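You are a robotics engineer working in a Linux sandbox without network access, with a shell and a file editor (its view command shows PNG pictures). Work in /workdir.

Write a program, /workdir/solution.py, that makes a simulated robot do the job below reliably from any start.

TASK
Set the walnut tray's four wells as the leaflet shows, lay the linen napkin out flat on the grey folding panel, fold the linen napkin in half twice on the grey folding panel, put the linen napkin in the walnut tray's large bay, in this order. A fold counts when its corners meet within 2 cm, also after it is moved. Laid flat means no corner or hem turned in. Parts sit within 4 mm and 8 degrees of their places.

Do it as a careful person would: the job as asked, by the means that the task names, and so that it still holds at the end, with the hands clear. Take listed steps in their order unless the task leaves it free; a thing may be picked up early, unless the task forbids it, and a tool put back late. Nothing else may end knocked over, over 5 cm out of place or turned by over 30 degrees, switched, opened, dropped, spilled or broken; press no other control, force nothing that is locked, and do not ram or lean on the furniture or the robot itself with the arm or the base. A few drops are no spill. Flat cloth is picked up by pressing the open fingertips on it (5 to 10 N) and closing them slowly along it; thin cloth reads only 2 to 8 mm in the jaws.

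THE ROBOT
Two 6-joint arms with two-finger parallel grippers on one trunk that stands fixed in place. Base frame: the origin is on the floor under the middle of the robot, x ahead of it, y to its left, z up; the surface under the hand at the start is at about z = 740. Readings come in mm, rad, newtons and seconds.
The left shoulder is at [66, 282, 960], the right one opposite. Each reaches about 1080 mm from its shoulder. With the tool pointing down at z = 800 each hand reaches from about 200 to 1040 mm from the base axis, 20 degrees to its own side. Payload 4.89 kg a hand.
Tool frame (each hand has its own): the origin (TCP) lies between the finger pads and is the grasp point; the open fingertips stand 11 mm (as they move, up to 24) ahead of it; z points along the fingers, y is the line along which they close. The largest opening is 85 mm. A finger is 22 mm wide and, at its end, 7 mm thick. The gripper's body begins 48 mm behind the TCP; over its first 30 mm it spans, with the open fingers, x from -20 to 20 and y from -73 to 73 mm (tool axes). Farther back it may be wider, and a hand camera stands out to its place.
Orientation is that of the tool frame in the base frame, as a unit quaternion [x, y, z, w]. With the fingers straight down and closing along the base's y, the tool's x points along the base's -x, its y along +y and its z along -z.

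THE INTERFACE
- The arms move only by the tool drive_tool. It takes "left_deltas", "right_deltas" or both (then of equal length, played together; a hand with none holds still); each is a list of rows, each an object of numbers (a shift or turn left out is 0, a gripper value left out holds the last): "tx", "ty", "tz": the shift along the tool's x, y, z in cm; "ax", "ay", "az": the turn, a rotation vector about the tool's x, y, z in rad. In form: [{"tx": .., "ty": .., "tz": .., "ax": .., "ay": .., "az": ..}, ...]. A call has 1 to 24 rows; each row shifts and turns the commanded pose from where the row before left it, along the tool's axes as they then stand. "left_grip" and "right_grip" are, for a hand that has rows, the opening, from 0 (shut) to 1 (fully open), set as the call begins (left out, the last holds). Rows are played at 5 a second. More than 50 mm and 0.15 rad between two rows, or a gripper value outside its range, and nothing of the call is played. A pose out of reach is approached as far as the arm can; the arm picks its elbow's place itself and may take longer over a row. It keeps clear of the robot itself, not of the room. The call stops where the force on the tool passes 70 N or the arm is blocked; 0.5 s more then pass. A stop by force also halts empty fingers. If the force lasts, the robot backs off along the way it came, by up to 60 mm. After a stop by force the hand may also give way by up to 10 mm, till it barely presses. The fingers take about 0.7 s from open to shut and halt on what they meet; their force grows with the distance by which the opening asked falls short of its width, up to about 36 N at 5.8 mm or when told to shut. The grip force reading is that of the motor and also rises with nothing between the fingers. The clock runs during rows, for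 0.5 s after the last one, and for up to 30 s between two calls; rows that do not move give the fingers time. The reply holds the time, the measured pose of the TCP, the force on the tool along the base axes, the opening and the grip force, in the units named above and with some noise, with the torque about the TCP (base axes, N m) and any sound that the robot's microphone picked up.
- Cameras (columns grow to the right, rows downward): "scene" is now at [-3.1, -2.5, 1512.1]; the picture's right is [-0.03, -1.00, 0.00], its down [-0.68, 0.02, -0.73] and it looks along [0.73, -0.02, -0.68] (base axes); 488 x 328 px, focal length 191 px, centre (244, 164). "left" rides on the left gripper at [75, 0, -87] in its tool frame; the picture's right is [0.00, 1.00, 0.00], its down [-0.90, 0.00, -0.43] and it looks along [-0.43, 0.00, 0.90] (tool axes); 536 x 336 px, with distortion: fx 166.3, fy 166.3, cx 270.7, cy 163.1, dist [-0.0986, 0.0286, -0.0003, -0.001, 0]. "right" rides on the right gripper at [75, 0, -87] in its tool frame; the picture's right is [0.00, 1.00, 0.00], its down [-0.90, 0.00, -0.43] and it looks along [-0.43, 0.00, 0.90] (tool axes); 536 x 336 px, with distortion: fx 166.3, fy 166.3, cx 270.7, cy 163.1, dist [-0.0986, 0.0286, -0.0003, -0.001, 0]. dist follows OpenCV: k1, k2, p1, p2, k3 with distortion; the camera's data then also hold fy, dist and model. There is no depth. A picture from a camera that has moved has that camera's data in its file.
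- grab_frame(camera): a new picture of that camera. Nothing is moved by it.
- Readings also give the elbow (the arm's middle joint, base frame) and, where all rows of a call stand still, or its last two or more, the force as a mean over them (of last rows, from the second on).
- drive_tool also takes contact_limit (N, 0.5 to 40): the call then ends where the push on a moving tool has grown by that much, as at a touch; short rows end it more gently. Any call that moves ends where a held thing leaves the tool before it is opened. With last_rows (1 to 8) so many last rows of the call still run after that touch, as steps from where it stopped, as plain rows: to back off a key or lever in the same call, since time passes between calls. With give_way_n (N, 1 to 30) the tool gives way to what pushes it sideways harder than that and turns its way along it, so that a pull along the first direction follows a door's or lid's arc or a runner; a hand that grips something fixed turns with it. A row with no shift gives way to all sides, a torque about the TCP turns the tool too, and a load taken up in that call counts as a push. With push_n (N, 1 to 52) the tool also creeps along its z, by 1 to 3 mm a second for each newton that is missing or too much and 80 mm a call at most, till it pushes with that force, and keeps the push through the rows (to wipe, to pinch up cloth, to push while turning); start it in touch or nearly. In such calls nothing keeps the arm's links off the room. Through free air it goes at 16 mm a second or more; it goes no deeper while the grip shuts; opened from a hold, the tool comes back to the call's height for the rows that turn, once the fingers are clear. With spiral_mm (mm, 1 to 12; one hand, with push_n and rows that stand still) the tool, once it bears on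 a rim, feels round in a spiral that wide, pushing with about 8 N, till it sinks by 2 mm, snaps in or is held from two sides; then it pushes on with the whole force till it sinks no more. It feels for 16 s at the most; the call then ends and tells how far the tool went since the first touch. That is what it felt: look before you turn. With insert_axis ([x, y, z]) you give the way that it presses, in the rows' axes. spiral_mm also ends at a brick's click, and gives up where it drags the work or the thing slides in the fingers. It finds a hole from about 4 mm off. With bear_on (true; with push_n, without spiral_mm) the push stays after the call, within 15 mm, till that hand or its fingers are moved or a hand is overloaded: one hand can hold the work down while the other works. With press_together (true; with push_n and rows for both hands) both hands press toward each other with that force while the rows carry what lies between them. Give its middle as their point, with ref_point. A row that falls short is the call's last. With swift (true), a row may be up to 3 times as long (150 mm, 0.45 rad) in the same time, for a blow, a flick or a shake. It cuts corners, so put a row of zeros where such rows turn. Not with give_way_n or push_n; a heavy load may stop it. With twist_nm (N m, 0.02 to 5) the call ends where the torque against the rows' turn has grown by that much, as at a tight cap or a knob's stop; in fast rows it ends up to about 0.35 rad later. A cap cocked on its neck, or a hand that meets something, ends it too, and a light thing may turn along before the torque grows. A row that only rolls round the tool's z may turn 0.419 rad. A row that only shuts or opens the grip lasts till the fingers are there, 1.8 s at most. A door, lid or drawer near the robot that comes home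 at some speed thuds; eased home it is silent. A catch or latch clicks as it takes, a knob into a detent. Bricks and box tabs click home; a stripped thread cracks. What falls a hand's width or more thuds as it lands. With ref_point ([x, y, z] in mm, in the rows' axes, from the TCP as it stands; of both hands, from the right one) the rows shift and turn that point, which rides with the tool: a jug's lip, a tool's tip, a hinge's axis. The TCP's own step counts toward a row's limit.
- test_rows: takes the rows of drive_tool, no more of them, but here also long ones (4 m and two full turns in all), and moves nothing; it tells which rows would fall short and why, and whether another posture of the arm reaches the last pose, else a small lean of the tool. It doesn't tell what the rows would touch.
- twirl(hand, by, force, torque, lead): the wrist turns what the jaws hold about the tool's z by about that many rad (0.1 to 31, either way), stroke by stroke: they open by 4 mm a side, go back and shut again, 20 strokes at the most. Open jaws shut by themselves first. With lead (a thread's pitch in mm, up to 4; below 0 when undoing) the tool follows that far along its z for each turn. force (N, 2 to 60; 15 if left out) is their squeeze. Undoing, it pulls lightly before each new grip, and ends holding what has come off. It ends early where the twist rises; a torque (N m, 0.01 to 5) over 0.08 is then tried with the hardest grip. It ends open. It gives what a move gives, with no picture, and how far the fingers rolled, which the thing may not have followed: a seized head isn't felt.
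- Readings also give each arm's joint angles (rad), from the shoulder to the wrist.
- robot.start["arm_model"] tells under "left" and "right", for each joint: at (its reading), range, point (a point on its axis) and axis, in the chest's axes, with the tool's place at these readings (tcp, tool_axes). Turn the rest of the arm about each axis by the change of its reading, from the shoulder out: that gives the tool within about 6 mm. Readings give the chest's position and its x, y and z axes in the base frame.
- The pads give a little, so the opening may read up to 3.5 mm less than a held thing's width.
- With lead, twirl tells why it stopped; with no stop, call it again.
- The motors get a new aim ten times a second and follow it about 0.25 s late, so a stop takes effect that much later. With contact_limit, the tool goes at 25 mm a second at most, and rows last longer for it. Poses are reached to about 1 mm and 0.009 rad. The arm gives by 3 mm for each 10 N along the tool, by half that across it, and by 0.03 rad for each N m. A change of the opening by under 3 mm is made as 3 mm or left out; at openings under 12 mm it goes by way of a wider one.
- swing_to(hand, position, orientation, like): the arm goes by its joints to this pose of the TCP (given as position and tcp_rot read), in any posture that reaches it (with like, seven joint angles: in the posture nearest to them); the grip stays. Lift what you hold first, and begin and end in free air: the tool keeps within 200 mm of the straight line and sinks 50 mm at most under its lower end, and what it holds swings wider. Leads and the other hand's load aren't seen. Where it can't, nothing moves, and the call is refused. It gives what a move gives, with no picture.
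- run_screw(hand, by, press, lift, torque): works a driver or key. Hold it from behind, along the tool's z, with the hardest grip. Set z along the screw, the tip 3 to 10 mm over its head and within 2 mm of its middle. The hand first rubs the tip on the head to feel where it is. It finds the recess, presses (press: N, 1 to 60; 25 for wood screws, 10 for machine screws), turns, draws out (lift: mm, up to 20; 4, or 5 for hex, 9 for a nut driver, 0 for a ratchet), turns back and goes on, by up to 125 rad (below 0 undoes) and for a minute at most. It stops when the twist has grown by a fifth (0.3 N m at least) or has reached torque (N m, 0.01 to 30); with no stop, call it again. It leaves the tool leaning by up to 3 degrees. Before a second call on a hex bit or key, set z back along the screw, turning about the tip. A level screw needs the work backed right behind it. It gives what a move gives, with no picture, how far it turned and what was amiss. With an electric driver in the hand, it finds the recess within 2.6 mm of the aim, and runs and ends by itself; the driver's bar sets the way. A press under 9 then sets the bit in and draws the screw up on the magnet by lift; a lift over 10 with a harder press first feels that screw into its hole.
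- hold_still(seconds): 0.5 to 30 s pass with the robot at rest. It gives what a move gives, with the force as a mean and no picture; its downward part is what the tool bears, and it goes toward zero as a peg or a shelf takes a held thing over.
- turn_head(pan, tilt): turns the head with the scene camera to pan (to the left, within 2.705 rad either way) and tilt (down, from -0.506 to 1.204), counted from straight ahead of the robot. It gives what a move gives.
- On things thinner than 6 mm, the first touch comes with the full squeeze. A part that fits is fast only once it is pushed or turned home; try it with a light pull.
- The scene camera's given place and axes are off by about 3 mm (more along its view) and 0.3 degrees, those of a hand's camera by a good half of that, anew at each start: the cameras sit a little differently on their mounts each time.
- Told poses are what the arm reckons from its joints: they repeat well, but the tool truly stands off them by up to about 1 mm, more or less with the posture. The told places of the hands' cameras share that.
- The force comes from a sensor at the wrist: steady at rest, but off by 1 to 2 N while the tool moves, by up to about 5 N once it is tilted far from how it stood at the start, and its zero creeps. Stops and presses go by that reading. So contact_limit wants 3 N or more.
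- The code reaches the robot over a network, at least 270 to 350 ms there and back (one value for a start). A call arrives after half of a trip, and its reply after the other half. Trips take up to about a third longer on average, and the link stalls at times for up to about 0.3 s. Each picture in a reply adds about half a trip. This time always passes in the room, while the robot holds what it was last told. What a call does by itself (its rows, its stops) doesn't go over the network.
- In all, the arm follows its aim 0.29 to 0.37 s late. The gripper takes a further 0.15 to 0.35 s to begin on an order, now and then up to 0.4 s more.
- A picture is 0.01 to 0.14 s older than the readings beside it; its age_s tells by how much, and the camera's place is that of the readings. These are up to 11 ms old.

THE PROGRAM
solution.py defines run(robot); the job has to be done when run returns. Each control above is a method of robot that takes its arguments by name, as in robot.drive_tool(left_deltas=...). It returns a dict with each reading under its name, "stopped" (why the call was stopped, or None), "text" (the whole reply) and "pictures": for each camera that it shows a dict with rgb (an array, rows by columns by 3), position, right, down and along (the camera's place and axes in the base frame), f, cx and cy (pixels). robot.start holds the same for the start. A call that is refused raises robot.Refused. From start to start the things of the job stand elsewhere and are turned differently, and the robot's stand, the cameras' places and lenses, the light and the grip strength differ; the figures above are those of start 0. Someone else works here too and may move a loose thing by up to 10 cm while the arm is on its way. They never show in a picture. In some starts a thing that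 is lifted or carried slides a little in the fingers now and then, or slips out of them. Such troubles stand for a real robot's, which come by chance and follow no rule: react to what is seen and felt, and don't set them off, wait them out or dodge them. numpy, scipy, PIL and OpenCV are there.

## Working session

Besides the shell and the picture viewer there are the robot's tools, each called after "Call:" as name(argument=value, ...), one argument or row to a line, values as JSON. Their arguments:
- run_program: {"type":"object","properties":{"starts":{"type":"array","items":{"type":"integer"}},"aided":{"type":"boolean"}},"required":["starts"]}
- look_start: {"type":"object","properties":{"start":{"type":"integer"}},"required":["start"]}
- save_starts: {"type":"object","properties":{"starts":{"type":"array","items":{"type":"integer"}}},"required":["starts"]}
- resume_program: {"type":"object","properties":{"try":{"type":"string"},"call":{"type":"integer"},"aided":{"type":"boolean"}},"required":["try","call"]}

Start 0 reads:
clock: 0.0
left_position: [704.6, 313.2, 1028.2]
left_tcp_rot: [0.0, 1.0, 0.0, 0.0]
left_contact_force: [0.0, 0.0, 0.0]
left_wrist_torque: [0.0, 0.0, 0.0]
left_opening: 85.3
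left_gripper_force: 0.0
left_joint angles: [-0.042, 0.377, 0.0, 1.412, 1.789, 1.571, -0.042]
left_elbow: [216.7, 420.0, 1354.8]
right_position: [653.8, -216.7, 1001.1]
right_tcp_rot: [-0.001, 1.0, 0.0, -0.001]
right_contact_force: [0.0, 0.0, 0.0]
right_wrist_torque: [0.0, 0.0, 0.0]
right_opening: 85.3
right_gripper_force: 0.0
right_joint angles: [0.115, 0.335, 0.0, 1.543, 1.874, 1.571, 0.113]
right_elbow: [198.0, -397.1, 1360.9]
chest position: [0.0, 0.2, 960.0]
chest axes: [[1.0, 0.0, 0.0], [0.0, 1.0, 0.0], [0.0, 0.0, 1.0]]
head pan, tilt: [-0.03, 0.749]
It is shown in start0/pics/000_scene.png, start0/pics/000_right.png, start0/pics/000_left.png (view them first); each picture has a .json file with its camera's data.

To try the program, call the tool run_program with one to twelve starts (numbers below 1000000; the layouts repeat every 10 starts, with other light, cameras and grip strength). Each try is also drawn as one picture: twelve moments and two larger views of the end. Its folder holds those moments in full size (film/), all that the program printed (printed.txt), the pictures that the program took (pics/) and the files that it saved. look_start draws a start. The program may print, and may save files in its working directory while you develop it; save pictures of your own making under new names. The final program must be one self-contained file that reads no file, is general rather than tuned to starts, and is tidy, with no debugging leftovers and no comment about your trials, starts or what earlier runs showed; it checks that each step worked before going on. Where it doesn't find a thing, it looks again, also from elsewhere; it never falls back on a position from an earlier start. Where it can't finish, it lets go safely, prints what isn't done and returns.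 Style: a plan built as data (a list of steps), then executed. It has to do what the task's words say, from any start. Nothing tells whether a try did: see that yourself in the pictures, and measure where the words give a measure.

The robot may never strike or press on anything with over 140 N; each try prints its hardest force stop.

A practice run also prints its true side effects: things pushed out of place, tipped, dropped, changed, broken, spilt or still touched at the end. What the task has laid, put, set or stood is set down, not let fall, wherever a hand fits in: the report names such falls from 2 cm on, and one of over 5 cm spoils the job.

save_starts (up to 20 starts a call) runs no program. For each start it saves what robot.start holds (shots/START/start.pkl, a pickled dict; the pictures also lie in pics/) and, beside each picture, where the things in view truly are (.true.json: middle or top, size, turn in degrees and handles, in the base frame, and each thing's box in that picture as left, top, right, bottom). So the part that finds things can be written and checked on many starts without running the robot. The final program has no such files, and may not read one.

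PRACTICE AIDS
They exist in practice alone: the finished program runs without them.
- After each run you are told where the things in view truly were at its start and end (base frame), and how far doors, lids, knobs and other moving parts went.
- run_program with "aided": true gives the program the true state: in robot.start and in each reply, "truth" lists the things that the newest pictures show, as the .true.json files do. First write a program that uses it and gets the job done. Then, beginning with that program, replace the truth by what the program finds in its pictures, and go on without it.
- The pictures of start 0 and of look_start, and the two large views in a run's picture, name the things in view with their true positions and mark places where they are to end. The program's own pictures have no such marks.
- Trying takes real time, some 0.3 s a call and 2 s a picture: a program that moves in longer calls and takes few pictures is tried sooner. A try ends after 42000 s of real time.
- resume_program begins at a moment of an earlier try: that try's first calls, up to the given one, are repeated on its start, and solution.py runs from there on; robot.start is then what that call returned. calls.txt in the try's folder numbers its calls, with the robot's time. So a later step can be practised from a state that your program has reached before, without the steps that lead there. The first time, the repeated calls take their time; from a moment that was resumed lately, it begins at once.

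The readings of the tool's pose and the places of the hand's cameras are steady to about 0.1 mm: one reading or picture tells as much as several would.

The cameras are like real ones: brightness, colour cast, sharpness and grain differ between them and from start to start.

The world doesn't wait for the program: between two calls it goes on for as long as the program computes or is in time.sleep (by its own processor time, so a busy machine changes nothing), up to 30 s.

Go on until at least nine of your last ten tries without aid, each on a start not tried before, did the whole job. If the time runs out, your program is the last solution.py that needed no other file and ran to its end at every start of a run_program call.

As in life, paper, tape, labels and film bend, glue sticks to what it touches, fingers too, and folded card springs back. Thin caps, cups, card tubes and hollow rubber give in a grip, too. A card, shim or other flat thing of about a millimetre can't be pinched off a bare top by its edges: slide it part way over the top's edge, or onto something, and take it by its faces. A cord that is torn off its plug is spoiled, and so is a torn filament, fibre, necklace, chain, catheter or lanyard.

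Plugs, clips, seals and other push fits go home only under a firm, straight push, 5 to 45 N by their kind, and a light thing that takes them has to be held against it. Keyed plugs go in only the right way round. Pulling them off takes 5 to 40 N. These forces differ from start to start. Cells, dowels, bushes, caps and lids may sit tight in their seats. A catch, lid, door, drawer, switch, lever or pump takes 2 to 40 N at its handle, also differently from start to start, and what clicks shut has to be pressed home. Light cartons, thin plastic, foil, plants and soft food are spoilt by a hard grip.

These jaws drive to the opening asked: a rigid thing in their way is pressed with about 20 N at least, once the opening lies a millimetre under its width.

```bash
cd /workdir && ls -laR . | head -50 && cat start0/pics/*.json; nproc; free -g; python3 -V
```

```text
.:
total 16
drwxr-xr-x  4 agent agent 4096 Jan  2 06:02 .
drwxr-xr-x 22 root  root  4096 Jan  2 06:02 ..
drwxr-xr-x  2 agent agent 4096 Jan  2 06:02 pics
drwxr-xr-x  3 agent agent 4096 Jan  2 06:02 start0

./pics:
total 8
drwxr-xr-x 2 agent agent 4096 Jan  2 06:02 .
drwxr-xr-x 4 agent agent 4096 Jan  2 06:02 ..

./start0:
total 12
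drwxr-xr-x 3 agent agent 4096 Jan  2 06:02 .
drwxr-xr-x 4 agent agent 4096 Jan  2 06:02 ..
drwxr-xr-x 2 agent agent 4096 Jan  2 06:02 pics

./start0/pics:
total 708
drwxr-xr-x 2 agent agent   4096 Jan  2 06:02 .
drwxr-xr-x 3 agent agent   4096 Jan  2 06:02 ..
-rw-r--r-- 1 agent agent    274 Jan  1  1970 000_left.json
-rw-r--r-- 1 agent agent 236695 Jan  1  1970 000_left.png
-rw-r--r-- 1 agent agent    273 Jan  1  1970 000_right.json
-rw-r--r-- 1 agent agent 224433 Jan  1  1970 000_right.png
-rw-r--r-- 1 agent agent    195 Jan  1  1970 000_scene.json
-rw-r--r-- 1 agent agent 238943 Jan  1  1970 000_scene.png
{"position": [628.8, 314.3, 1114.4], "right": [0.0004, 1.0, -0.0001], "down": [0.9027, -0.0003, 0.4303], "along": [0.4303, -0.0002, -0.9027], "f": 166.3, "cx": 270.7, "cy": 163.1, "fy": 166.3, "dist": [-0.0986, 0.0286, -0.0003, -0.001, 0], "model": "radial", "age_s": 0.033}{"position": [577.8, -217.0, 1088.3], "right": [-0.0008, 1.0, 0.0001], "down": [0.9035, 0.0007, 0.4286], "along": [0.4286, 0.0005, -0.9035], "f": 166.3, "cx": 270.7, "cy": 163.1, "fy": 166.3, "dist": [-0.0986, 0.0286, -0.0003, -0.001, 0], "model": "radial", "age_s": 0.029}{"position": [-3.1, -2.5, 1512.1], "right": [-0.0304, -0.9995, 0.0], "down": [-0.6802, 0.0207, -0.7327], "along": [0.7324, -0.0223, -0.6806], "f": 191.3, "cx": 244.0, "cy": 164.0, "age_s": 0.049}2
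               total        used        free      shared  buff/cache   available
Mem:               3           0           3           0           0           3
Swap:              0           0           0
Python 3.13.15
```

View /workdir/start0/pics/000_scene.png

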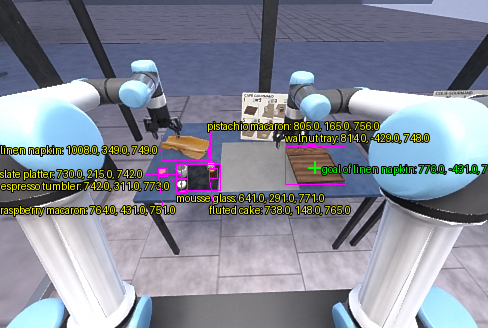

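View /workdir/start0/pics/000_right.png

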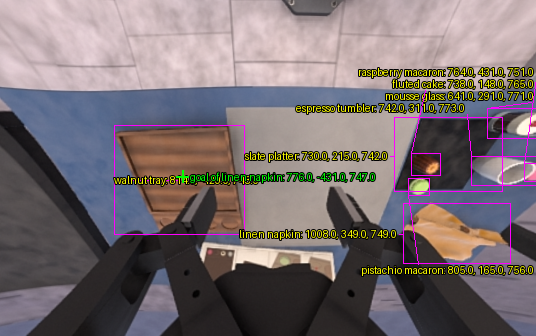

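View /workdir/start0/pics/000_left.png

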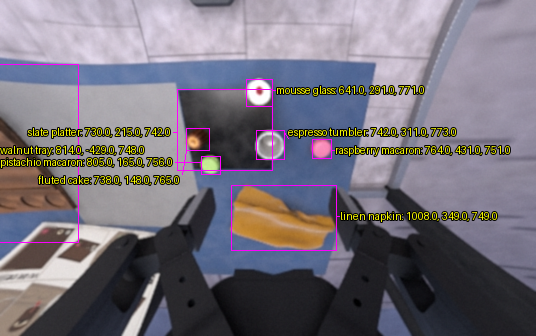

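Call:
save_starts(
  starts=[0,1,2,3,4,5,6,7,8,9,10,11,12,13,14,15,16,17,18,19],
)

```text
shots/0: start.pkl, pics/000_scene.true.json, pics/000_right.true.json, pics/000_left.true.json
shots/1: start.pkl, pics/000_scene.true.json, pics/000_right.true.json, pics/000_left.true.json
shots/2: start.pkl, pics/000_scene.true.json, pics/000_right.true.json, pics/000_left.true.json
shots/3: start.pkl, pics/000_scene.true.json, pics/000_right.true.json, pics/000_left.true.json
shots/4: start.pkl, pics/000_scene.true.json, pics/000_right.true.json, pics/000_left.true.json
shots/5: start.pkl, pics/000_scene.true.json, pics/000_right.true.json, pics/000_left.true.json
shots/6: start.pkl, pics/000_scene.true.json, pics/000_right.true.json, pics/000_left.true.json
shots/7: start.pkl, pics/000_scene.true.json, pics/000_right.true.json, pics/000_left.true.json
shots/8: start.pkl, pics/000_scene.true.json, pics/000_right.true.json, pics/000_left.true.json
shots/9: start.pkl, pics/000_scene.true.json, pics/000_right.true.json, pics/000_left.true.json
shots/10: start.pkl, pics/000_scene.true.json, pics/000_right.true.json, pics/000_left.true.json
shots/11: start.pkl, pics/000_scene.true.json, pics/000_right.true.json, pics/000_left.true.json
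shots/12: start.pkl, pics/000_scene.true.json, pics/000_right.true.json, pics/000_left.true.json
shots/13: start.pkl, pics/000_scene.true.json, pics/000_right.true.json, pics/000_left.true.json
shots/14: start.pkl, pics/000_scene.true.json, pics/000_right.true.json, pics/000_left.true.json
shots/15: start.pkl, pics/000_scene.true.json, pics/000_right.true.json, pics/000_left.true.json
shots/16: start.pkl, pics/000_scene.true.json, pics/000_right.true.json, pics/000_left.true.json
shots/17: start.pkl, pics/000_scene.true.json, pics/000_right.true.json, pics/000_left.true.json
shots/18: start.pkl, pics/000_scene.true.json, pics/000_right.true.json, pics/000_left.true.json
shots/19: start.pkl, pics/000_scene.true.json, pics/000_right.true.json, pics/000_left.true.json
```

Call:
look_start(
  start=1,
)

```text
clock: 0.0
left_position: [534.0, 170.6, 1043.8]
left_tcp_rot: [-0.001, 1.0, -0.001, 0.0]
left_contact_force: [0.0, 0.0, 0.0]
left_wrist_torque: [0.0, 0.0, 0.0]
left_opening: 85.2
left_gripper_force: 0.0
left_joint angles: [0.232, 0.091, 0.0, 1.731, 1.824, 1.571, 0.232]
left_elbow: [95.9, 404.2, 1383.1]
right_position: [637.9, -450.6, 1013.0]
right_tcp_rot: [0.001, 1.0, 0.001, 0.0]
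right_contact_force: [0.0, 0.0, 0.0]
right_wrist_torque: [0.0, 0.0, 0.0]
right_opening: 85.2
right_gripper_force: 0.1
right_joint angles: [-0.288, 0.213, 0.0, 1.669, 1.881, 1.569, -0.286]
right_elbow: [148.2, -439.0, 1375.2]
chest position: [-0.1, -0.0, 959.9]
chest axes: [[1.0, 0.0, 0.0], [0.0, 1.0, 0.0], [0.0, 0.0, 1.0]]
head pan, tilt: [-0.164, 0.766]
pictures: runs/002_start1/pics/000_scene.png, runs/002_start1/pics/000_right.png, runs/002_start1/pics/000_left.png
```

```bash
cd /workdir && cat shots/0/pics/000_scene.true.json; echo; python3 -c "
import pickle
d=pickle.load(open('shots/0/start.pkl','rb'))
for k,v in d.items():
    if k=='pictures':
        for c,p in v.items(): print(c,{a:(b if a!='rgb' else b.shape) for a,b in p.items()})
    else: print(k,':',repr(v)[:3000])
"; pip list 2>/dev/null; which gcc g++ cc
```

```text
{"time_s": 0.0, "things": [{"name": "walnut tray", "centre": [814.0, -429.0, 748.0], "size": [256.0, 308.0, 17.0], "yaw": 92.0, "tilt": 0, "foot_top_z": [740.0, 757.0], "box": [285, 146, 345, 184]}, {"name": "espresso tumbler", "centre": [742.0, 311.0, 773.0], "size": [56.0, 55.0, 56.0], "yaw": -92.0, "tilt": 0, "foot_top_z": [745.0, 801.0], "box": [176, 164, 187, 178]}, {"name": "mousse glass", "centre": [641.0, 291.0, 771.0], "size": [46.0, 46.0, 52.0], "yaw": -137.0, "tilt": 0, "foot_top_z": [745.0, 797.0], "box": [176, 179, 187, 192]}, {"name": "fluted cake", "centre": [738.0, 148.0, 765.0], "size": [42.0, 42.0, 41.0], "yaw": -48.0, "tilt": 0, "foot_top_z": [745.0, 786.0], "box": [209, 168, 217, 178]}, {"name": "pistachio macaron", "centre": [805.0, 165.0, 756.0], "size": [44.0, 44.0, 23.0], "yaw": -179.0, "tilt": 0, "foot_top_z": [745.0, 768.0], "box": [207, 162, 214, 169]}, {"name": "raspberry macaron", "centre": [764.0, 431.0, 751.0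], "size": [44.0, 44.0, 23.0], "yaw": -95.0, "tilt": 0, "foot_top_z": [740.0, 763.0], "box": [158, 168, 167, 176]}, {"name": "linen napkin", "centre": [1008.0, 349.0, 749.0], "corners": [[988.0, 504.0, 741.0], [872.0, 244.0, 742.0], [1042.0, 191.0, 745.0], [1114.0, 477.0, 749.0]], "top_z": 779.0, "own_corners": [[986.0, 214.0, 741.0], [872.0, 244.0, 742.0], [1000.0, 499.0, 777.0], [1082.0, 463.0, 741.0]], "lies_open": 0.45, "box": [161, 135, 210, 160]}, {"name": "grey folding panel", "top": [830.0, -100.0, 740.0], "size": [420.0, 420.0], "yaw": 0.0}, {"name": "walnut tray's large bay", "top": [776.0, -431.0, 747.0], "size": [236.0, 212.0], "yaw": 92.0}, {"name": "slate platter", "centre": [730.0, 215.0, 742.0], "size": [200.0, 190.0, 5.0], "yaw": -90.0, "tilt": 0, "foot_top_z": [740.0, 745.0], "box": [181, 164, 220, 190]}]}
stopped : None
text : 'clock: 0.0\nleft_position: [704.6, 313.2, 1028.2]\nleft_tcp_rot: [0.0, 1.0, 0.0, 0.0]\nleft_contact_force: [0.0, 0.0, 0.0]\nleft_wrist_torque: [0.0, 0.0, 0.0]\nleft_opening: 85.3\nleft_gripper_force: 0.0\nleft_joint angles: [-0.042, 0.377, 0.0, 1.412, 1.789, 1.571, -0.042]\nleft_elbow: [216.7, 420.0, 1354.8]\nright_position: [653.8, -216.7, 1001.1]\nright_tcp_rot: [-0.001, 1.0, 0.0, -0.001]\nright_contact_force: [0.0, 0.0, 0.0]\nright_wrist_torque: [0.0, 0.0, 0.0]\nright_opening: 85.3\nright_gripper_force: 0.0\nright_joint angles: [0.115, 0.335, 0.0, 1.543, 1.874, 1.571, 0.113]\nright_elbow: [198.0, -397.1, 1360.9]\nchest position: [0.0, 0.2, 960.0]\nchest axes: [[1.0, 0.0, 0.0], [0.0, 1.0, 0.0], [0.0, 0.0, 1.0]]\nhead pan, tilt: [-0.03, 0.749]'
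clock : 0.0
left_position : [704.6, 313.2, 1028.2]
left_tcp_rot : [0.0, 1.0, 0.0, 0.0]
left_contact_force : [0.0, 0.0, 0.0]
left_wrist_torque : [0.0, 0.0, 0.0]
left_opening : 85.3
left_gripper_force : 0.0
left_joint angles : [-0.042, 0.377, 0.0, 1.412, 1.789, 1.571, -0.042]
left_elbow : [216.7, 420.0, 1354.8]
right_position : [653.8, -216.7, 1001.1]
right_tcp_rot : [-0.001, 1.0, 0.0, -0.001]
right_contact_force : [0.0, 0.0, 0.0]
right_wrist_torque : [0.0, 0.0, 0.0]
right_opening : 85.3
right_gripper_force : 0.0
right_joint angles : [0.115, 0.335, 0.0, 1.543, 1.874, 1.571, 0.113]
right_elbow : [198.0, -397.1, 1360.9]
chest position : [0.0, 0.2, 960.0]
chest axes : [[1.0, 0.0, 0.0], [0.0, 1.0, 0.0], [0.0, 0.0, 1.0]]
head pan, tilt : [-0.03, 0.749]
scene {'position': array([  -3.1,   -2.5, 1512.1]), 'right': array([-0.0304, -0.9995,  0.    ]), 'down': array([-0.6802,  0.0207, -0.7327]), 'along': array([ 0.7324, -0.0223, -0.6806]), 'f': 191.3, 'cx': 244.0, 'cy': 164.0, 'age_s': 0.049, 'rgb': (328, 488, 3)}
right {'position': array([ 577.8, -217. , 1088.3]), 'right': array([-8.e-04,  1.e+00,  1.e-04]), 'down': array([9.035e-01, 7.000e-04, 4.286e-01]), 'along': array([ 4.286e-01,  5.000e-04, -9.035e-01]), 'f': 166.3, 'cx': 270.7, 'cy': 163.1, 'fy': 166.3, 'dist': array([-0.0986,  0.0286, -0.0003, -0.001 ,  0.    ]), 'model': 'radial', 'age_s': 0.029, 'rgb': (336, 536, 3)}
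left {'position': array([ 628.8,  314.3, 1114.4]), 'right': array([ 4.e-04,  1.e+00, -1.e-04]), 'down': array([ 9.027e-01, -3.000e-04,  4.303e-01]), 'along': array([ 4.303e-01, -2.000e-04, -9.027e-01]), 'f': 166.3, 'cx': 270.7, 'cy': 163.1, 'fy': 166.3, 'dist': array([-0.0986,  0.0286, -0.0003, -0.001 ,  0.    ]), 'model': 'radial', 'age_s': 0.033, 'rgb': (336, 536, 3)}
arm_model : {'left': {'at': [-0.04241, 0.37734, 0.0, 1.41162, 1.78896, 1.57062, -0.04241], 'range': [[-2.96706, 2.96706], [-1.65806, 1.95477], [0.0, 0.0], [0.03491, 2.86234], [-1.15192, 4.76475], [-2.96706, 2.96706], [-3.05433, 3.05433]], 'point': [[60.0, 420.0, 0.0], [65.9, 282.1, 0.0], [65.9, 282.1, 0.0], [216.8, 419.7, 395.1], [599.1, 435.9, 310.3], [604.5, 309.0, 310.3], [704.4, 313.3, 210.3]], 'axis': [[0.0, 0.0, -1.0], [-0.0425, 0.9991, 0.0], [0.0, 0.0, 0.0], [-0.0425, 0.9991, 0.0], [0.0425, -0.9991, 0.0], [0.9991, 0.0425, 0.0], [0.0, 0.0003, 1.0]], 'slides': [False, False, False, False, False, False, False], 'tcp': [704.4, 313.2, 68.2], 'tool_axes': [[-1.0, 0.0, 0.0], [0.0, 1.0, -0.0003], [0.0, -0.0003, -1.0]]}, 'right': {'at': [0.11467, 0.33441, 0.0, 1.5427, 1.87501, 1.57027, 0.11345], 'range': [[-2.96706, 2.96706], [-1.65806, 1.95477], [0.0, 0.0], [0.03491, 2.86234], [-1.15192, 4.76475], [-2.96706, 2.96706], [-3.05433, 3.05433]], 'point': [[60.0, -420.0, 0.0], [44.2, -282.9, 0.0], [44.2, -282.9, 0.0], [197.8, -397.1, 401.4], [569.1, -354.3, 283.2], [554.6, -228.1, 283.2], [653.7, -216.7, 183.0]], 'axis': [[0.0, 0.0, 1.0], [-0.1144, 0.9934, 0.0], [0.0, 0.0, 0.0], [-0.1144, 0.9934, 0.0], [0.1144, -0.9934, 0.0], [-0.9934, -0.1144, 0.0021], [-0.0021, 0.0003, -1.0]], 'slides': [False, False, False, False, False, False, False], 'tcp': [653.4, -216.6, 41.0], 'tool_axes': [[-1.0, -0.0012, 0.0021], [-0.0012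, 1.0, 0.0003], [-0.0021, 0.0003, -1.0]]}}which: no gcc in (/usr/local/sbin:/usr/local/bin:/usr/sbin:/usr/bin:/sbin:/bin)
which: no g++ in (/usr/local/sbin:/usr/local/bin:/usr/sbin:/usr/bin:/sbin:/bin)
which: no cc in (/usr/local/sbin:/usr/local/bin:/usr/sbin:/usr/bin:/sbin:/bin)
```

```bash
cd /workdir && mkdir -p tmp && python3 -c "
import cv2,numpy as np
ims=[]
for s in range(10):
    im=cv2.imread(f'shots/{s}/pics/000_scene.png')
    im=im[60:240,100:400]
    im=cv2.resize(im,None,fx=2.2,fy=2.2,interpolation=cv2.INTER_CUBIC)
    cv2.putText(im,str(s),(5,25),0,1,(0,255,0),2)
    ims.append(im)
ims+= [ims[0]*0]*2
cv2.imwrite('tmp/a.png',np.vstack([np.hstack(ims[i:i+3]) for i in range(0,12,3)]))
"
```

```text
(no output)
```

View /workdir/tmp/a.png

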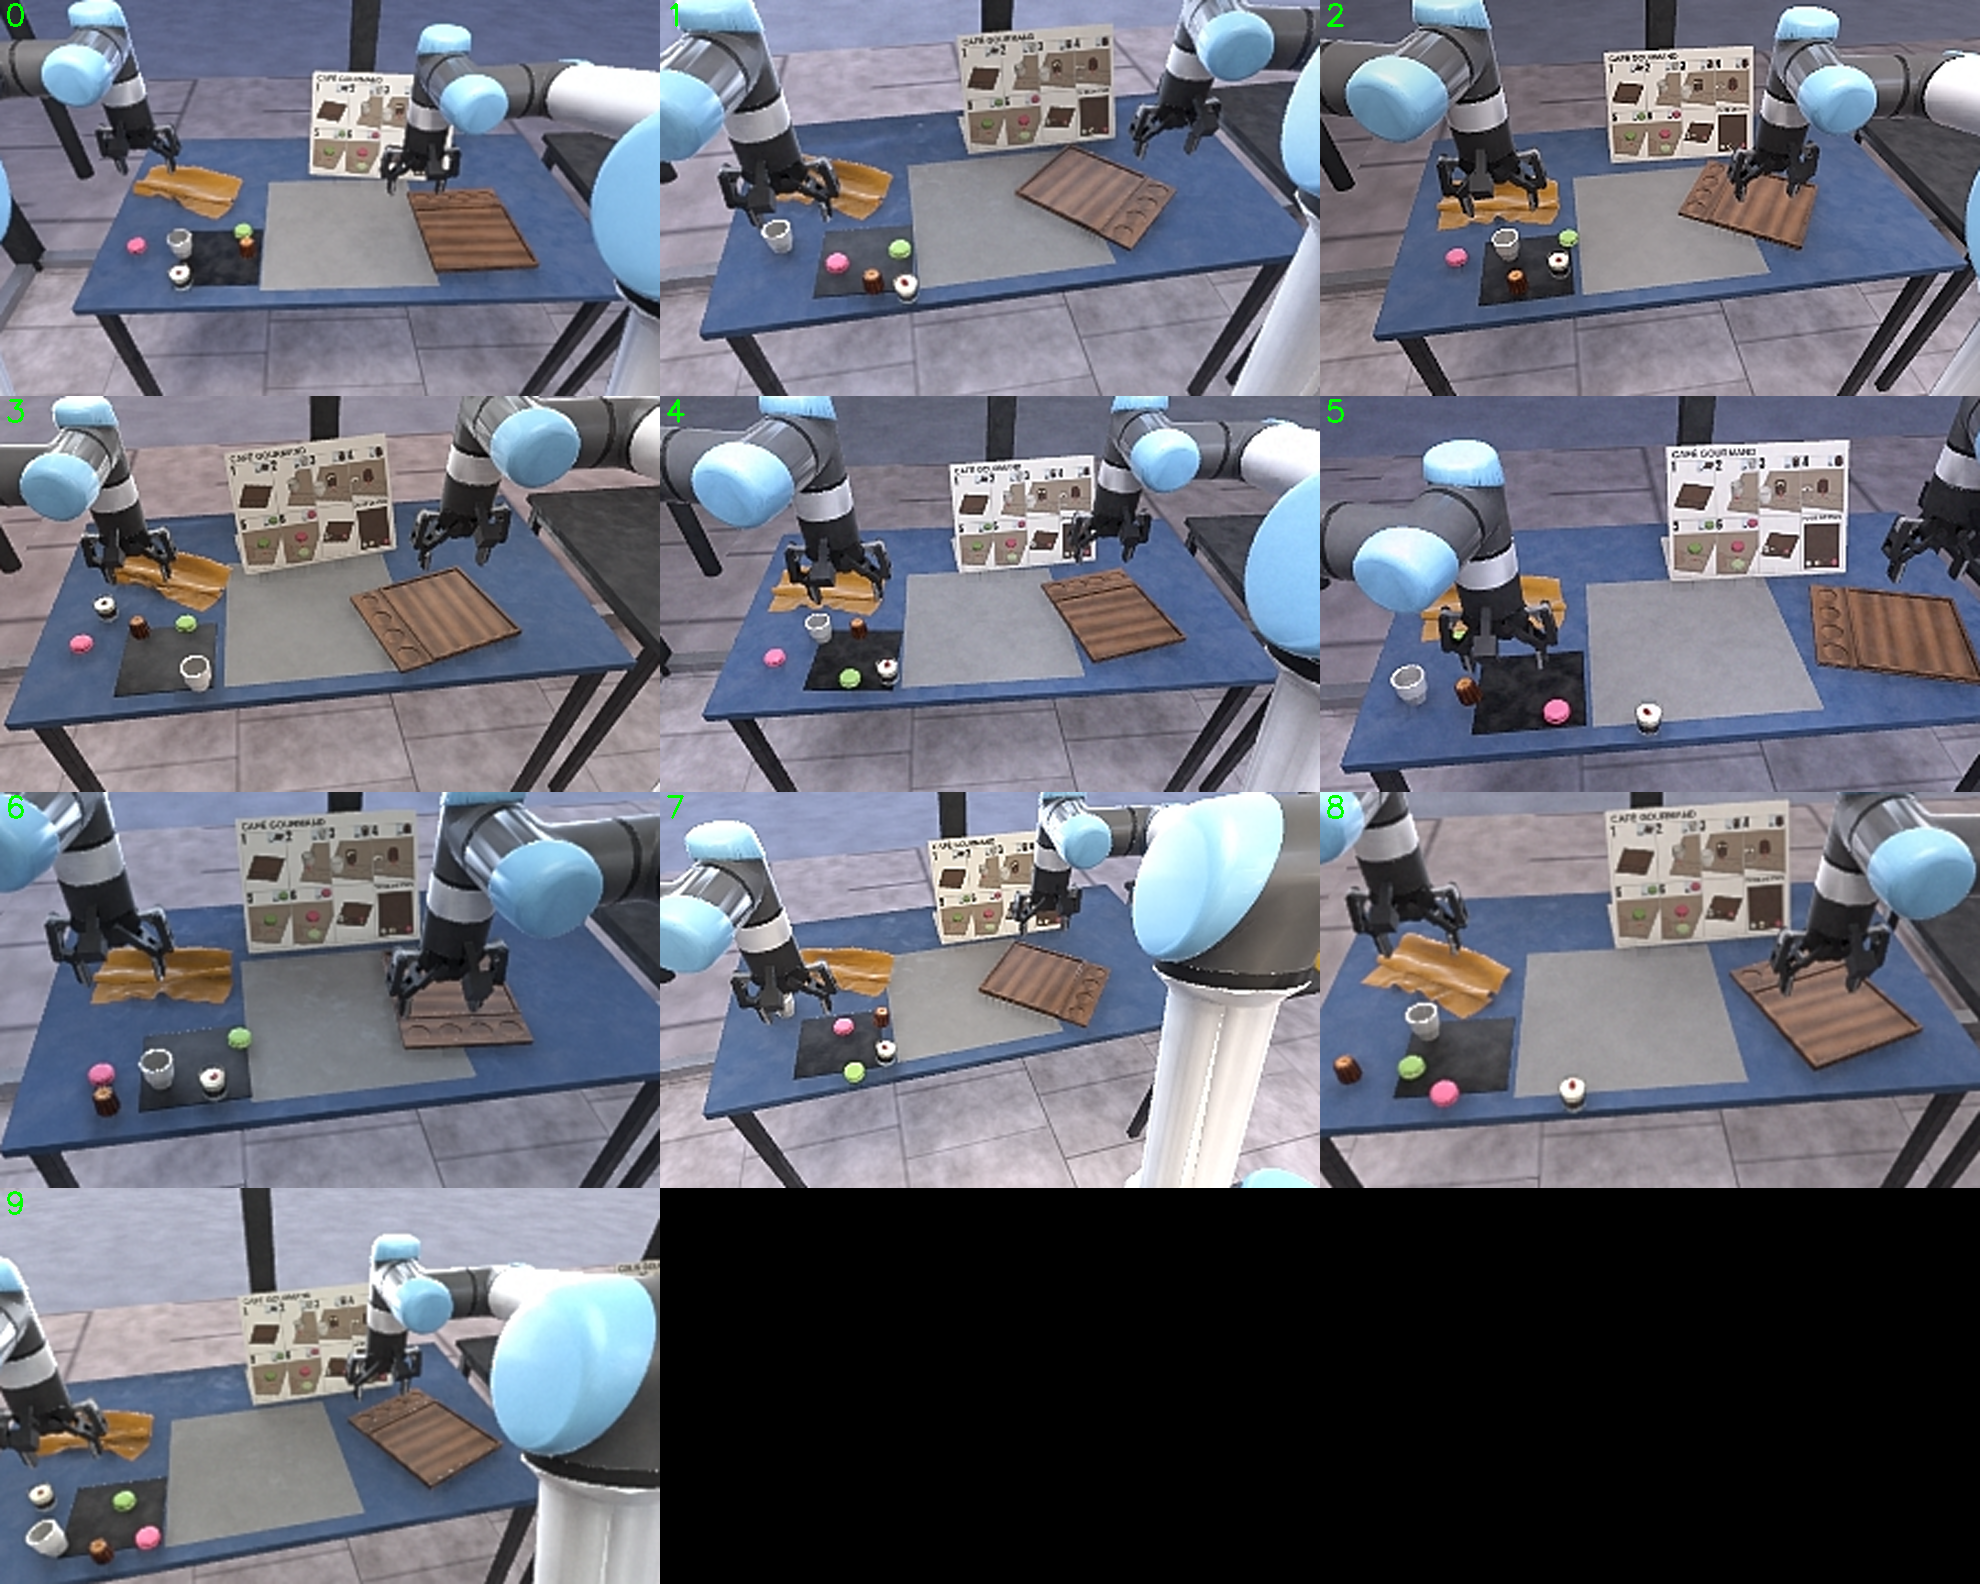

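```bash
cd /workdir && python3 -c "
import json,pickle
for s in range(20):
    T={}
    for c in ['scene','left','right']:
        for t in json.load(open(f'shots/{s}/pics/000_{c}.true.json'))['things']: T[t['name']]=t
    d=pickle.load(open(f'shots/{s}/start.pkl','rb'))
    print('==',s,d['left_position'],d['right_position'],d['head pan, tilt'],[ (c,p['f'],p['cx'],p['cy'],p.get('dist'),p['rgb'].shape) for c,p in d['pictures'].items()] if s<13 else '')
    if s<11:
      for n,t in T.items():
        print('  ',n,{k:v for k,v in t.items() if k not in('name','box','tilt','foot_top_z')})
"
```

```text
== 0 [704.6, 313.2, 1028.2] [653.8, -216.7, 1001.1] [-0.03, 0.749] [('scene', 191.3, 244.0, 164.0, None, (328, 488, 3)), ('right', 166.3, 270.7, 163.1, array([-0.0986,  0.0286, -0.0003, -0.001 ,  0.    ]), (336, 536, 3)), ('left', 166.3, 270.7, 163.1, array([-0.0986,  0.0286, -0.0003, -0.001 ,  0.    ]), (336, 536, 3))]
   walnut tray {'centre': [814.0, -429.0, 748.0], 'size': [256.0, 308.0, 17.0], 'yaw': 92.0}
   espresso tumbler {'centre': [742.0, 311.0, 773.0], 'size': [56.0, 55.0, 56.0], 'yaw': -92.0}
   mousse glass {'centre': [641.0, 291.0, 771.0], 'size': [46.0, 46.0, 52.0], 'yaw': -137.0}
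   fluted cake {'centre': [738.0, 148.0, 765.0], 'size': [42.0, 42.0, 41.0], 'yaw': -48.0}
   pistachio macaron {'centre': [805.0, 165.0, 756.0], 'size': [44.0, 44.0, 23.0], 'yaw': -179.0}
   raspberry macaron {'centre': [764.0, 431.0, 751.0], 'size': [44.0, 44.0, 23.0], 'yaw': -95.0}
   linen napkin {'centre': [1008.0, 349.0, 749.0], 'corners': [[988.0, 504.0, 741.0], [872.0, 244.0, 742.0], [1042.0, 191.0, 745.0], [1114.0, 477.0, 749.0]], 'top_z': 779.0, 'own_corners': [[986.0, 214.0, 741.0], [872.0, 244.0, 742.0], [1000.0, 499.0, 777.0], [1082.0, 463.0, 741.0]], 'lies_open': 0.45}
   grey folding panel {'top': [830.0, -100.0, 740.0], 'size': [420.0, 420.0], 'yaw': 0.0}
   walnut tray's large bay {'top': [776.0, -431.0, 747.0], 'size': [236.0, 212.0], 'yaw': 92.0}
   slate platter {'centre': [730.0, 215.0, 742.0], 'size': [200.0, 190.0, 5.0], 'yaw': -90.0}
== 1 [534.0, 170.6, 1043.8] [637.9, -450.6, 1013.0] [-0.164, 0.766] [('scene', 218.2, 244.0, 164.0, None, (328, 488, 3)), ('right', 166.3, 270.7, 163.1, array([-0.0986,  0.0286, -0.0003, -0.001 ,  0.    ]), (336, 536, 3)), ('left', 166.3, 270.7, 163.1, array([-0.0986,  0.0286, -0.0003, -0.001 ,  0.    ]), (336, 536, 3))]
   walnut tray {'centre': [846.0, -443.0, 748.0], 'size': [256.0, 308.0, 17.0], 'yaw': -48.0}
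   espresso tumbler {'centre': [787.0, 299.0, 768.0], 'size': [56.0, 55.0, 56.0], 'yaw': -165.0}
   mousse glass {'centre': [602.0, 34.0, 769.0], 'size': [46.0, 46.0, 52.0], 'yaw': 90.0}
   fluted cake {'centre': [635.0, 100.0, 765.0], 'size': [42.0, 42.0, 41.0], 'yaw': -130.0}
   pistachio macaron {'centre': [720.0, 43.0, 756.0], 'size': [44.0, 44.0, 23.0], 'yaw': -65.0}
   raspberry macaron {'centre': [702.0, 174.0, 756.0], 'size': [44.0, 44.0, 23.0], 'yaw': -157.0}
   linen napkin {'centre': [991.0, 209.0, 748.0], 'corners': [[969.0, 378.0, 741.0], [845.0, 124.0, 742.0], [989.0, 48.0, 751.0], [1123.0, 314.0, 752.0]], 'top_z': 783.0, 'own_corners': [[961.0, 67.0, 741.0], [845.0, 124.0, 742.0], [969.0, 378.0, 741.0], [1105.0, 307.0, 741.0]], 'lies_open': 0.48}
   grey folding panel {'top': [830.0, -200.0, 740.0], 'size': [420.0, 420.0], 'yaw': 0.0}
   walnut tray's large bay {'top': [874.0, -417.0, 747.0], 'size': [236.0, 212.0], 'yaw': -48.0}
   slate platter {'centre': [718.0, 116.0, 742.0], 'size': [200.0, 190.0, 5.0], 'yaw': -94.0}
== 2 [548.8, 112.6, 1062.4] [579.0, -328.3, 1013.2] [-0.147, 0.754] [('scene', 208.3, 244.0, 164.0, None, (328, 488, 3)), ('right', 166.3, 270.7, 163.1, array([-0.0986,  0.0286, -0.0003, -0.001 ,  0.    ]), (336, 536, 3)), ('left', 166.3, 270.7, 163.1, array([-0.0986,  0.0286, -0.0003, -0.001 ,  0.    ]), (336, 536, 3))]
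   walnut tray {'centre': [864.0, -445.0, 748.0], 'size': [256.0, 308.0, 17.0], 'yaw': 147.0}
   espresso tumbler {'centre': [759.0, 170.0, 773.0], 'size': [56.0, 55.0, 56.0], 'yaw': -72.0}
   mousse glass {'centre': [687.0, 55.0, 771.0], 'size': [46.0, 46.0, 52.0], 'yaw': -111.0}
   fluted cake {'centre': [657.0, 146.0, 765.0], 'size': [42.0, 42.0, 41.0], 'yaw': 28.0}
   pistachio macaron {'centre': [782.0, 32.0, 756.0], 'size': [44.0, 44.0, 23.0], 'yaw': -172.0}
   raspberry macaron {'centre': [762.0, 287.0, 751.0], 'size': [44.0, 44.0, 23.0], 'yaw': -29.0}
   linen napkin {'centre': [960.0, 204.0, 749.0], 'corners': [[875.0, 351.0, 741.0], [855.0, 73.0, 743.0], [1013.0, 55.0, 749.0], [1062.0, 333.0, 741.0]], 'top_z': 784.0, 'own_corners': [[986.0, 64.0, 741.0], [855.0, 73.0, 743.0], [875.0, 351.0, 741.0], [1062.0, 333.0, 741.0]], 'lies_open': 0.47}
   grey folding panel {'top': [830.0, -200.0, 740.0], 'size': [420.0, 420.0], 'yaw': 0.0}
   walnut tray's large bay {'top': [844.0, -476.0, 747.0], 'size': [236.0, 212.0], 'yaw': 147.0}
   slate platter {'centre': [717.0, 128.0, 742.0], 'size': [200.0, 190.0, 5.0], 'yaw': -89.0}
== 3 [690.2, 227.4, 983.5] [586.1, -300.0, 1048.5] [-0.117, 0.778] [('scene', 215.7, 244.0, 164.0, None, (328, 488, 3)), ('right', 166.3, 270.7, 163.1, array([-0.0986,  0.0286, -0.0003, -0.001 ,  0.    ]), (336, 536, 3)), ('left', 166.3, 270.7, 163.1, array([-0.0986,  0.0286, -0.0003, -0.001 ,  0.    ]), (336, 536, 3))]
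   walnut tray {'centre': [772.0, -373.0, 748.0], 'size': [256.0, 308.0, 17.0], 'yaw': -165.0}
   espresso tumbler {'centre': [630.0, 159.0, 773.0], 'size': [56.0, 55.0, 56.0], 'yaw': -65.0}
   mousse glass {'centre': [868.0, 385.0, 766.0], 'size': [46.0, 46.0, 52.0], 'yaw': -80.0}
   fluted cake {'centre': [795.0, 299.0, 765.0], 'size': [42.0, 42.0, 41.0], 'yaw': -19.0}
   pistachio macaron {'centre': [800.0, 197.0, 756.0], 'size': [44.0, 44.0, 23.0], 'yaw': 2.0}
   raspberry macaron {'centre': [770.0, 423.0, 751.0], 'size': [44.0, 44.0, 23.0], 'yaw': -126.0}
   linen napkin {'centre': [999.0, 253.0, 750.0], 'corners': [[995.0, 409.0, 741.0], [855.0, 163.0, 742.0], [1002.0, 94.0, 751.0], [1117.0, 370.0, 755.0]], 'top_z': 782.0, 'own_corners': [[973.0, 112.0, 741.0], [855.0, 163.0, 742.0], [1002.0, 404.0, 778.0], [1095.0, 357.0, 741.0]], 'lies_open': 0.44}
   grey folding panel {'top': [830.0, -100.0, 740.0], 'size': [420.0, 420.0], 'yaw': 0.0}
   walnut tray's large bay {'top': [782.0, -410.0, 747.0], 'size': [236.0, 212.0], 'yaw': -165.0}
   slate platter {'centre': [715.0, 230.0, 742.0], 'size': [200.0, 190.0, 5.0], 'yaw': -90.0}
== 4 [540.4, 150.9, 1078.9] [675.4, -307.8, 1031.6] [-0.08, 0.757] [('scene', 198.1, 244.0, 164.0, None, (328, 488, 3)), ('right', 166.3, 270.7, 163.1, array([-0.0986,  0.0286, -0.0003, -0.001 ,  0.    ]), (336, 536, 3)), ('left', 166.3, 270.7, 163.1, array([-0.0986,  0.0286, -0.0003, -0.001 ,  0.    ]), (336, 536, 3))]
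   walnut tray {'centre': [831.0, -428.0, 748.0], 'size': [256.0, 308.0, 17.0], 'yaw': 103.0}
   espresso tumbler {'centre': [789.0, 310.0, 773.0], 'size': [56.0, 55.0, 56.0], 'yaw': 23.0}
   mousse glass {'centre': [645.0, 137.0, 771.0], 'size': [46.0, 46.0, 52.0], 'yaw': 39.0}
   fluted cake {'centre': [797.0, 220.0, 765.0], 'size': [42.0, 42.0, 41.0], 'yaw': 148.0}
   pistachio macaron {'centre': [643.0, 223.0, 756.0], 'size': [44.0, 44.0, 23.0], 'yaw': 111.0}
   raspberry macaron {'centre': [724.0, 409.0, 751.0], 'size': [44.0, 44.0, 23.0], 'yaw': 125.0}
   linen napkin {'centre': [983.0, 324.0, 749.0], 'corners': [[905.0, 474.0, 741.0], [868.0, 201.0, 742.0], [1027.0, 172.0, 750.0], [1071.0, 467.0, 753.0]], 'top_z': 782.0, 'own_corners': [[999.0, 182.0, 741.0], [868.0, 201.0, 742.0], [905.0, 474.0, 741.0], [1053.0, 450.0, 741.0]], 'lies_open': 0.48}
   grey folding panel {'top': [830.0, -100.0, 740.0], 'size': [420.0, 420.0], 'yaw': 0.0}
   walnut tray's large bay {'top': [794.0, -437.0, 747.0], 'size': [236.0, 212.0], 'yaw': 103.0}
   slate platter {'centre': [716.0, 220.0, 742.0], 'size': [200.0, 190.0, 5.0], 'yaw': -95.0}
== 5 [548.0, 118.3, 983.2] [613.3, -490.3, 1042.3] [-0.094, 0.71] [('scene', 250.6, 244.0, 164.0, None, (328, 488, 3)), ('right', 166.3, 270.7, 163.1, array([-0.0986,  0.0286, -0.0003, -0.001 ,  0.    ]), (336, 536, 3)), ('left', 166.3, 270.7, 163.1, array([-0.0986,  0.0286, -0.0003, -0.001 ,  0.    ]), (336, 536, 3))]
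   walnut tray {'centre': [811.0, -616.0, 748.0], 'size': [256.0, 308.0, 17.0], 'yaw': 164.0}
   espresso tumbler {'centre': [720.0, 334.0, 768.0], 'size': [56.0, 55.0, 56.0], 'yaw': 173.0}
   mousse glass {'centre': [609.0, -87.0, 766.0], 'size': [46.0, 46.0, 52.0], 'yaw': 150.0}
   fluted cake {'centre': [707.0, 234.0, 764.0], 'size': [42.0, 42.0, 41.0], 'yaw': -36.0}
   pistachio macaron {'centre': [858.0, 271.0, 751.0], 'size': [44.0, 44.0, 23.0], 'yaw': -173.0}
   raspberry macaron {'centre': [648.0, 72.0, 756.0], 'size': [44.0, 44.0, 23.0], 'yaw': 34.0}
   linen napkin {'centre': [978.0, 216.0, 748.0], 'corners': [[1045.0, 370.0, 749.0], [875.0, 354.0, 741.0], [892.0, 69.0, 742.0], [1051.0, 74.0, 751.0]], 'top_z': 781.0, 'own_corners': [[1019.0, 77.0, 741.0], [892.0, 69.0, 742.0], [875.0, 354.0, 741.0], [1034.0, 354.0, 741.0]], 'lies_open': 0.49}
   grey folding panel {'top': [830.0, -200.0, 740.0], 'size': [420.0, 420.0], 'yaw': 0.0}
   walnut tray's large bay {'top': [800.0, -653.0, 747.0], 'size': [236.0, 212.0], 'yaw': 164.0}
   slate platter {'centre': [717.0, 121.0, 742.0], 'size': [200.0, 190.0, 5.0], 'yaw': -89.0}
== 6 [598.2, 155.0, 1065.1] [501.1, -251.1, 1040.2] [-0.147, 0.75] [('scene', 248.3, 244.0, 164.0, None, (328, 488, 3)), ('right', 166.3, 270.7, 163.1, array([-0.0986,  0.0286, -0.0003, -0.001 ,  0.    ]), (336, 536, 3)), ('left', 166.3, 270.7, 163.1, array([-0.0986,  0.0286, -0.0003, -0.001 ,  0.    ]), (336, 536, 3))]
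   walnut tray {'centre': [848.0, -434.0, 748.0], 'size': [256.0, 308.0, 17.0], 'yaw': -95.0}
   espresso tumbler {'centre': [689.0, 170.0, 773.0], 'size': [56.0, 55.0, 56.0], 'yaw': -63.0}
   mousse glass {'centre': [649.0, 73.0, 771.0], 'size': [46.0, 46.0, 52.0], 'yaw': -56.0}
   fluted cake {'centre': [645.0, 261.0, 760.0], 'size': [42.0, 42.0, 41.0], 'yaw': 33.0}
   pistachio macaron {'centre': [768.0, 23.0, 756.0], 'size': [44.0, 44.0, 23.0], 'yaw': 18.0}
   raspberry macaron {'centre': [715.0, 279.0, 751.0], 'size': [44.0, 44.0, 23.0], 'yaw': 82.0}
   linen napkin {'centre': [1011.0, 180.0, 751.0], 'corners': [[937.0, 335.0, 741.0], [896.0, 54.0, 742.0], [1035.0, 29.0, 775.0], [1111.0, 312.0, 741.0]], 'top_z': 787.0, 'own_corners': [[1025.0, 38.0, 741.0], [896.0, 54.0, 742.0], [937.0, 335.0, 741.0], [1088.0, 306.0, 742.0]], 'lies_open': 0.47}
   grey folding panel {'top': [830.0, -200.0, 740.0], 'size': [420.0, 420.0], 'yaw': 0.0}
   walnut tray's large bay {'top': [886.0, -438.0, 747.0], 'size': [236.0, 212.0], 'yaw': -95.0}
   slate platter {'centre': [723.0, 110.0, 742.0], 'size': [200.0, 190.0, 5.0], 'yaw': -89.0}
== 7 [540.3, 150.2, 1018.9] [706.9, -356.0, 997.2] [-0.248, 0.801] [('scene', 186.3, 244.0, 164.0, None, (328, 488, 3)), ('right', 166.3, 270.7, 163.1, array([-0.0986,  0.0286, -0.0003, -0.001 ,  0.    ]), (336, 536, 3)), ('left', 166.3, 270.7, 163.1, array([-0.0986,  0.0286, -0.0003, -0.001 ,  0.    ]), (336, 536, 3))]
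   walnut tray {'centre': [810.0, -435.0, 748.0], 'size': [256.0, 308.0, 17.0], 'yaw': -41.0}
   espresso tumbler {'centre': [857.0, 275.0, 768.0], 'size': [56.0, 55.0, 56.0], 'yaw': -41.0}
   mousse glass {'centre': [633.0, 32.0, 769.0], 'size': [46.0, 46.0, 52.0], 'yaw': 148.0}
   fluted cake {'centre': [757.0, 32.0, 765.0], 'size': [42.0, 42.0, 41.0], 'yaw': 88.0}
   pistachio macaron {'centre': [604.0, 108.0, 754.0], 'size': [44.0, 44.0, 23.0], 'yaw': -10.0}
   raspberry macaron {'centre': [753.0, 128.0, 756.0], 'size': [44.0, 44.0, 23.0], 'yaw': 7.0}
   linen napkin {'centre': [999.0, 136.0, 748.0], 'corners': [[950.0, 297.0, 741.0], [862.0, 36.0, 742.0], [1028.0, -22.0, 748.0], [1111.0, 260.0, 750.0]], 'top_z': 783.0, 'own_corners': [[973.0, 1.0, 741.0], [862.0, 36.0, 742.0], [950.0, 297.0, 741.0], [1085.0, 242.0, 741.0]], 'lies_open': 0.48}
   grey folding panel {'top': [830.0, -200.0, 740.0], 'size': [420.0, 420.0], 'yaw': 0.0}
   walnut tray's large bay {'top': [835.0, -406.0, 747.0], 'size': [236.0, 212.0], 'yaw': -41.0}
   slate platter {'centre': [716.0, 140.0, 742.0], 'size': [200.0, 190.0, 5.0], 'yaw': -94.0}
== 8 [646.9, 243.5, 1052.3] [552.8, -304.7, 1021.2] [-0.082, 0.764] [('scene', 251.0, 244.0, 164.0, None, (328, 488, 3)), ('right', 166.3, 270.7, 163.1, array([-0.0986,  0.0286, -0.0003, -0.001 ,  0.    ]), (336, 536, 3)), ('left', 166.3, 270.7, 163.1, array([-0.0986,  0.0286, -0.0003, -0.001 ,  0.    ]), (336, 536, 3))]
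   walnut tray {'centre': [816.0, -458.0, 748.0], 'size': [256.0, 308.0, 17.0], 'yaw': 109.0}
   espresso tumbler {'centre': [789.0, 337.0, 773.0], 'size': [56.0, 55.0, 56.0], 'yaw': -90.0}
   mousse glass {'centre': [599.0, 54.0, 766.0], 'size': [46.0, 46.0, 52.0], 'yaw': 38.0}
   fluted cake {'centre': [695.0, 462.0, 760.0], 'size': [42.0, 42.0, 41.0], 'yaw': 17.0}
   pistachio macaron {'centre': [692.0, 348.0, 756.0], 'size': [44.0, 44.0, 23.0], 'yaw': -86.0}
   raspberry macaron {'centre': [627.0, 279.0, 755.0], 'size': [44.0, 44.0, 23.0], 'yaw': 132.0}
   linen napkin {'centre': [982.0, 348.0, 749.0], 'corners': [[968.0, 517.0, 741.0], [831.0, 276.0, 741.0], [967.0, 190.0, 752.0], [1118.0, 449.0, 758.0]], 'top_z': 784.0, 'own_corners': [[939.0, 210.0, 741.0], [831.0, 276.0, 741.0], [968.0, 517.0, 741.0], [1094.0, 436.0, 741.0]], 'lies_open': 0.48}
   grey folding panel {'top': [830.0, -50.0, 740.0], 'size': [420.0, 420.0], 'yaw': 0.0}
   walnut tray's large bay {'top': [780.0, -470.0, 747.0], 'size': [236.0, 212.0], 'yaw': 109.0}
   slate platter {'centre': [730.0, 272.0, 742.0], 'size': [200.0, 190.0, 5.0], 'yaw': -90.0}
== 9 [593.3, 252.6, 1035.7] [704.8, -302.9, 994.8] [-0.215, 0.667] [('scene', 209.6, 244.0, 164.0, None, (328, 488, 3)), ('right', 166.3, 270.7, 163.1, array([-0.0986,  0.0286, -0.0003, -0.001 ,  0.    ]), (336, 536, 3)), ('left', 166.3, 270.7, 163.1, array([-0.0986,  0.0286, -0.0003, -0.001 ,  0.    ]), (336, 536, 3))]
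   walnut tray {'centre': [842.0, -484.0, 748.0], 'size': [256.0, 308.0, 17.0], 'yaw': 113.0}
   espresso tumbler {'centre': [660.0, 376.0, 772.0], 'size': [56.0, 55.0, 56.0], 'yaw': 55.0}
   mousse glass {'centre': [790.0, 420.0, 766.0], 'size': [46.0, 46.0, 52.0], 'yaw': -88.0}
   fluted cake {'centre': [619.0, 277.0, 764.0], 'size': [42.0, 42.0, 41.0], 'yaw': -73.0}
   pistachio macaron {'centre': [748.0, 249.0, 756.0], 'size': [44.0, 44.0, 23.0], 'yaw': -48.0}
   raspberry macaron {'centre': [638.0, 191.0, 756.0], 'size': [44.0, 44.0, 23.0], 'yaw': 59.0}
   linen napkin {'centre': [1016.0, 359.0, 750.0], 'corners': [[954.0, 509.0, 768.0], [899.0, 247.0, 741.0], [1056.0, 205.0, 751.0], [1110.0, 498.0, 747.0]], 'top_z': 783.0, 'own_corners': [[1024.0, 215.0, 741.0], [899.0, 247.0, 741.0], [954.0, 509.0, 768.0], [1092.0, 484.0, 741.0]], 'lies_open': 0.43}
   grey folding panel {'top': [830.0, -50.0, 740.0], 'size': [420.0, 420.0], 'yaw': 0.0}
   walnut tray's large bay {'top': [807.0, -499.0, 747.0], 'size': [236.0, 212.0], 'yaw': 113.0}
   slate platter {'centre': [728.0, 264.0, 742.0], 'size': [200.0, 190.0, 5.0], 'yaw': -92.0}
== 10 [602.0, 294.0, 1055.1] [556.8, -219.0, 1066.7] [-0.072, 0.754] [('scene', 188.6, 244.0, 164.0, None, (328, 488, 3)), ('right', 166.3, 270.7, 163.1, array([-0.0986,  0.0286, -0.0003, -0.001 ,  0.    ]), (336, 536, 3)), ('left', 166.3, 270.7, 163.1, array([-0.0986,  0.0286, -0.0003, -0.001 ,  0.    ]), (336, 536, 3))]
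   walnut tray {'centre': [814.0, -429.0, 748.0], 'size': [256.0, 308.0, 17.0], 'yaw': 92.0}
   espresso tumbler {'centre': [742.0, 311.0, 773.0], 'size': [56.0, 55.0, 56.0], 'yaw': -92.0}
   mousse glass {'centre': [641.0, 291.0, 771.0], 'size': [46.0, 46.0, 52.0], 'yaw': -137.0}
   fluted cake {'centre': [738.0, 148.0, 765.0], 'size': [42.0, 42.0, 41.0], 'yaw': -48.0}
   pistachio macaron {'centre': [805.0, 165.0, 756.0], 'size': [44.0, 44.0, 23.0], 'yaw': -179.0}
   raspberry macaron {'centre': [764.0, 431.0, 751.0], 'size': [44.0, 44.0, 23.0], 'yaw': -95.0}
   linen napkin {'centre': [1008.0, 349.0, 749.0], 'corners': [[988.0, 504.0, 741.0], [872.0, 244.0, 742.0], [1042.0, 191.0, 745.0], [1114.0, 477.0, 749.0]], 'top_z': 779.0, 'own_corners': [[986.0, 214.0, 741.0], [872.0, 244.0, 742.0], [1000.0, 499.0, 777.0], [1082.0, 463.0, 741.0]], 'lies_open': 0.45}
   grey folding panel {'top': [830.0, -100.0, 740.0], 'size': [420.0, 420.0], 'yaw': 0.0}
   walnut tray's large bay {'top': [776.0, -431.0, 747.0], 'size': [236.0, 212.0], 'yaw': 92.0}
   slate platter {'centre': [730.0, 215.0, 742.0], 'size': [200.0, 190.0, 5.0], 'yaw': -90.0}
== 11 [684.5, 204.4, 1015.1] [587.0, -368.6, 1056.4] [-0.157, 0.754] [('scene', 209.3, 244.0, 164.0, None, (328, 488, 3)), ('right', 166.3, 270.7, 163.1, array([-0.0986,  0.0286, -0.0003, -0.001 ,  0.    ]), (336, 536, 3)), ('left', 166.3, 270.7, 163.1, array([-0.0986,  0.0286, -0.0003, -0.001 ,  0.    ]), (336, 536, 3))]
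== 12 [548.8, 114.3, 1058.7] [576.8, -384.4, 994.7] [-0.223, 0.717] [('scene', 200.4, 244.0, 164.0, None, (328, 488, 3)), ('right', 166.3, 270.7, 163.1, array([-0.0986,  0.0286, -0.0003, -0.001 ,  0.    ]), (336, 536, 3)), ('left', 166.3, 270.7, 163.1, array([-0.0986,  0.0286, -0.0003, -0.001 ,  0.    ]), (336, 536, 3))]
== 13 [525.3, 293.2, 985.8] [624.0, -322.1, 1021.4] [0.014, 0.616] 
== 14 [682.0, 284.3, 997.1] [520.3, -208.2, 1056.0] [-0.147, 0.771] 
== 15 [547.4, 120.5, 1037.9] [654.4, -358.2, 1019.7] [-0.07, 0.75] 
== 16 [633.1, 151.4, 1004.6] [648.2, -337.0, 1052.7] [-0.154, 0.752] 
== 17 [542.8, 140.3, 1017.3] [598.7, -266.8, 1081.6] [-0.255, 0.756] 
== 18 [642.3, 289.5, 979.9] [668.2, -350.8, 1000.8] [-0.033, 0.77] 
== 19 [389.0, 620.0, 994.8] [583.5, -229.5, 994.1] [-0.145, 0.782] 
```

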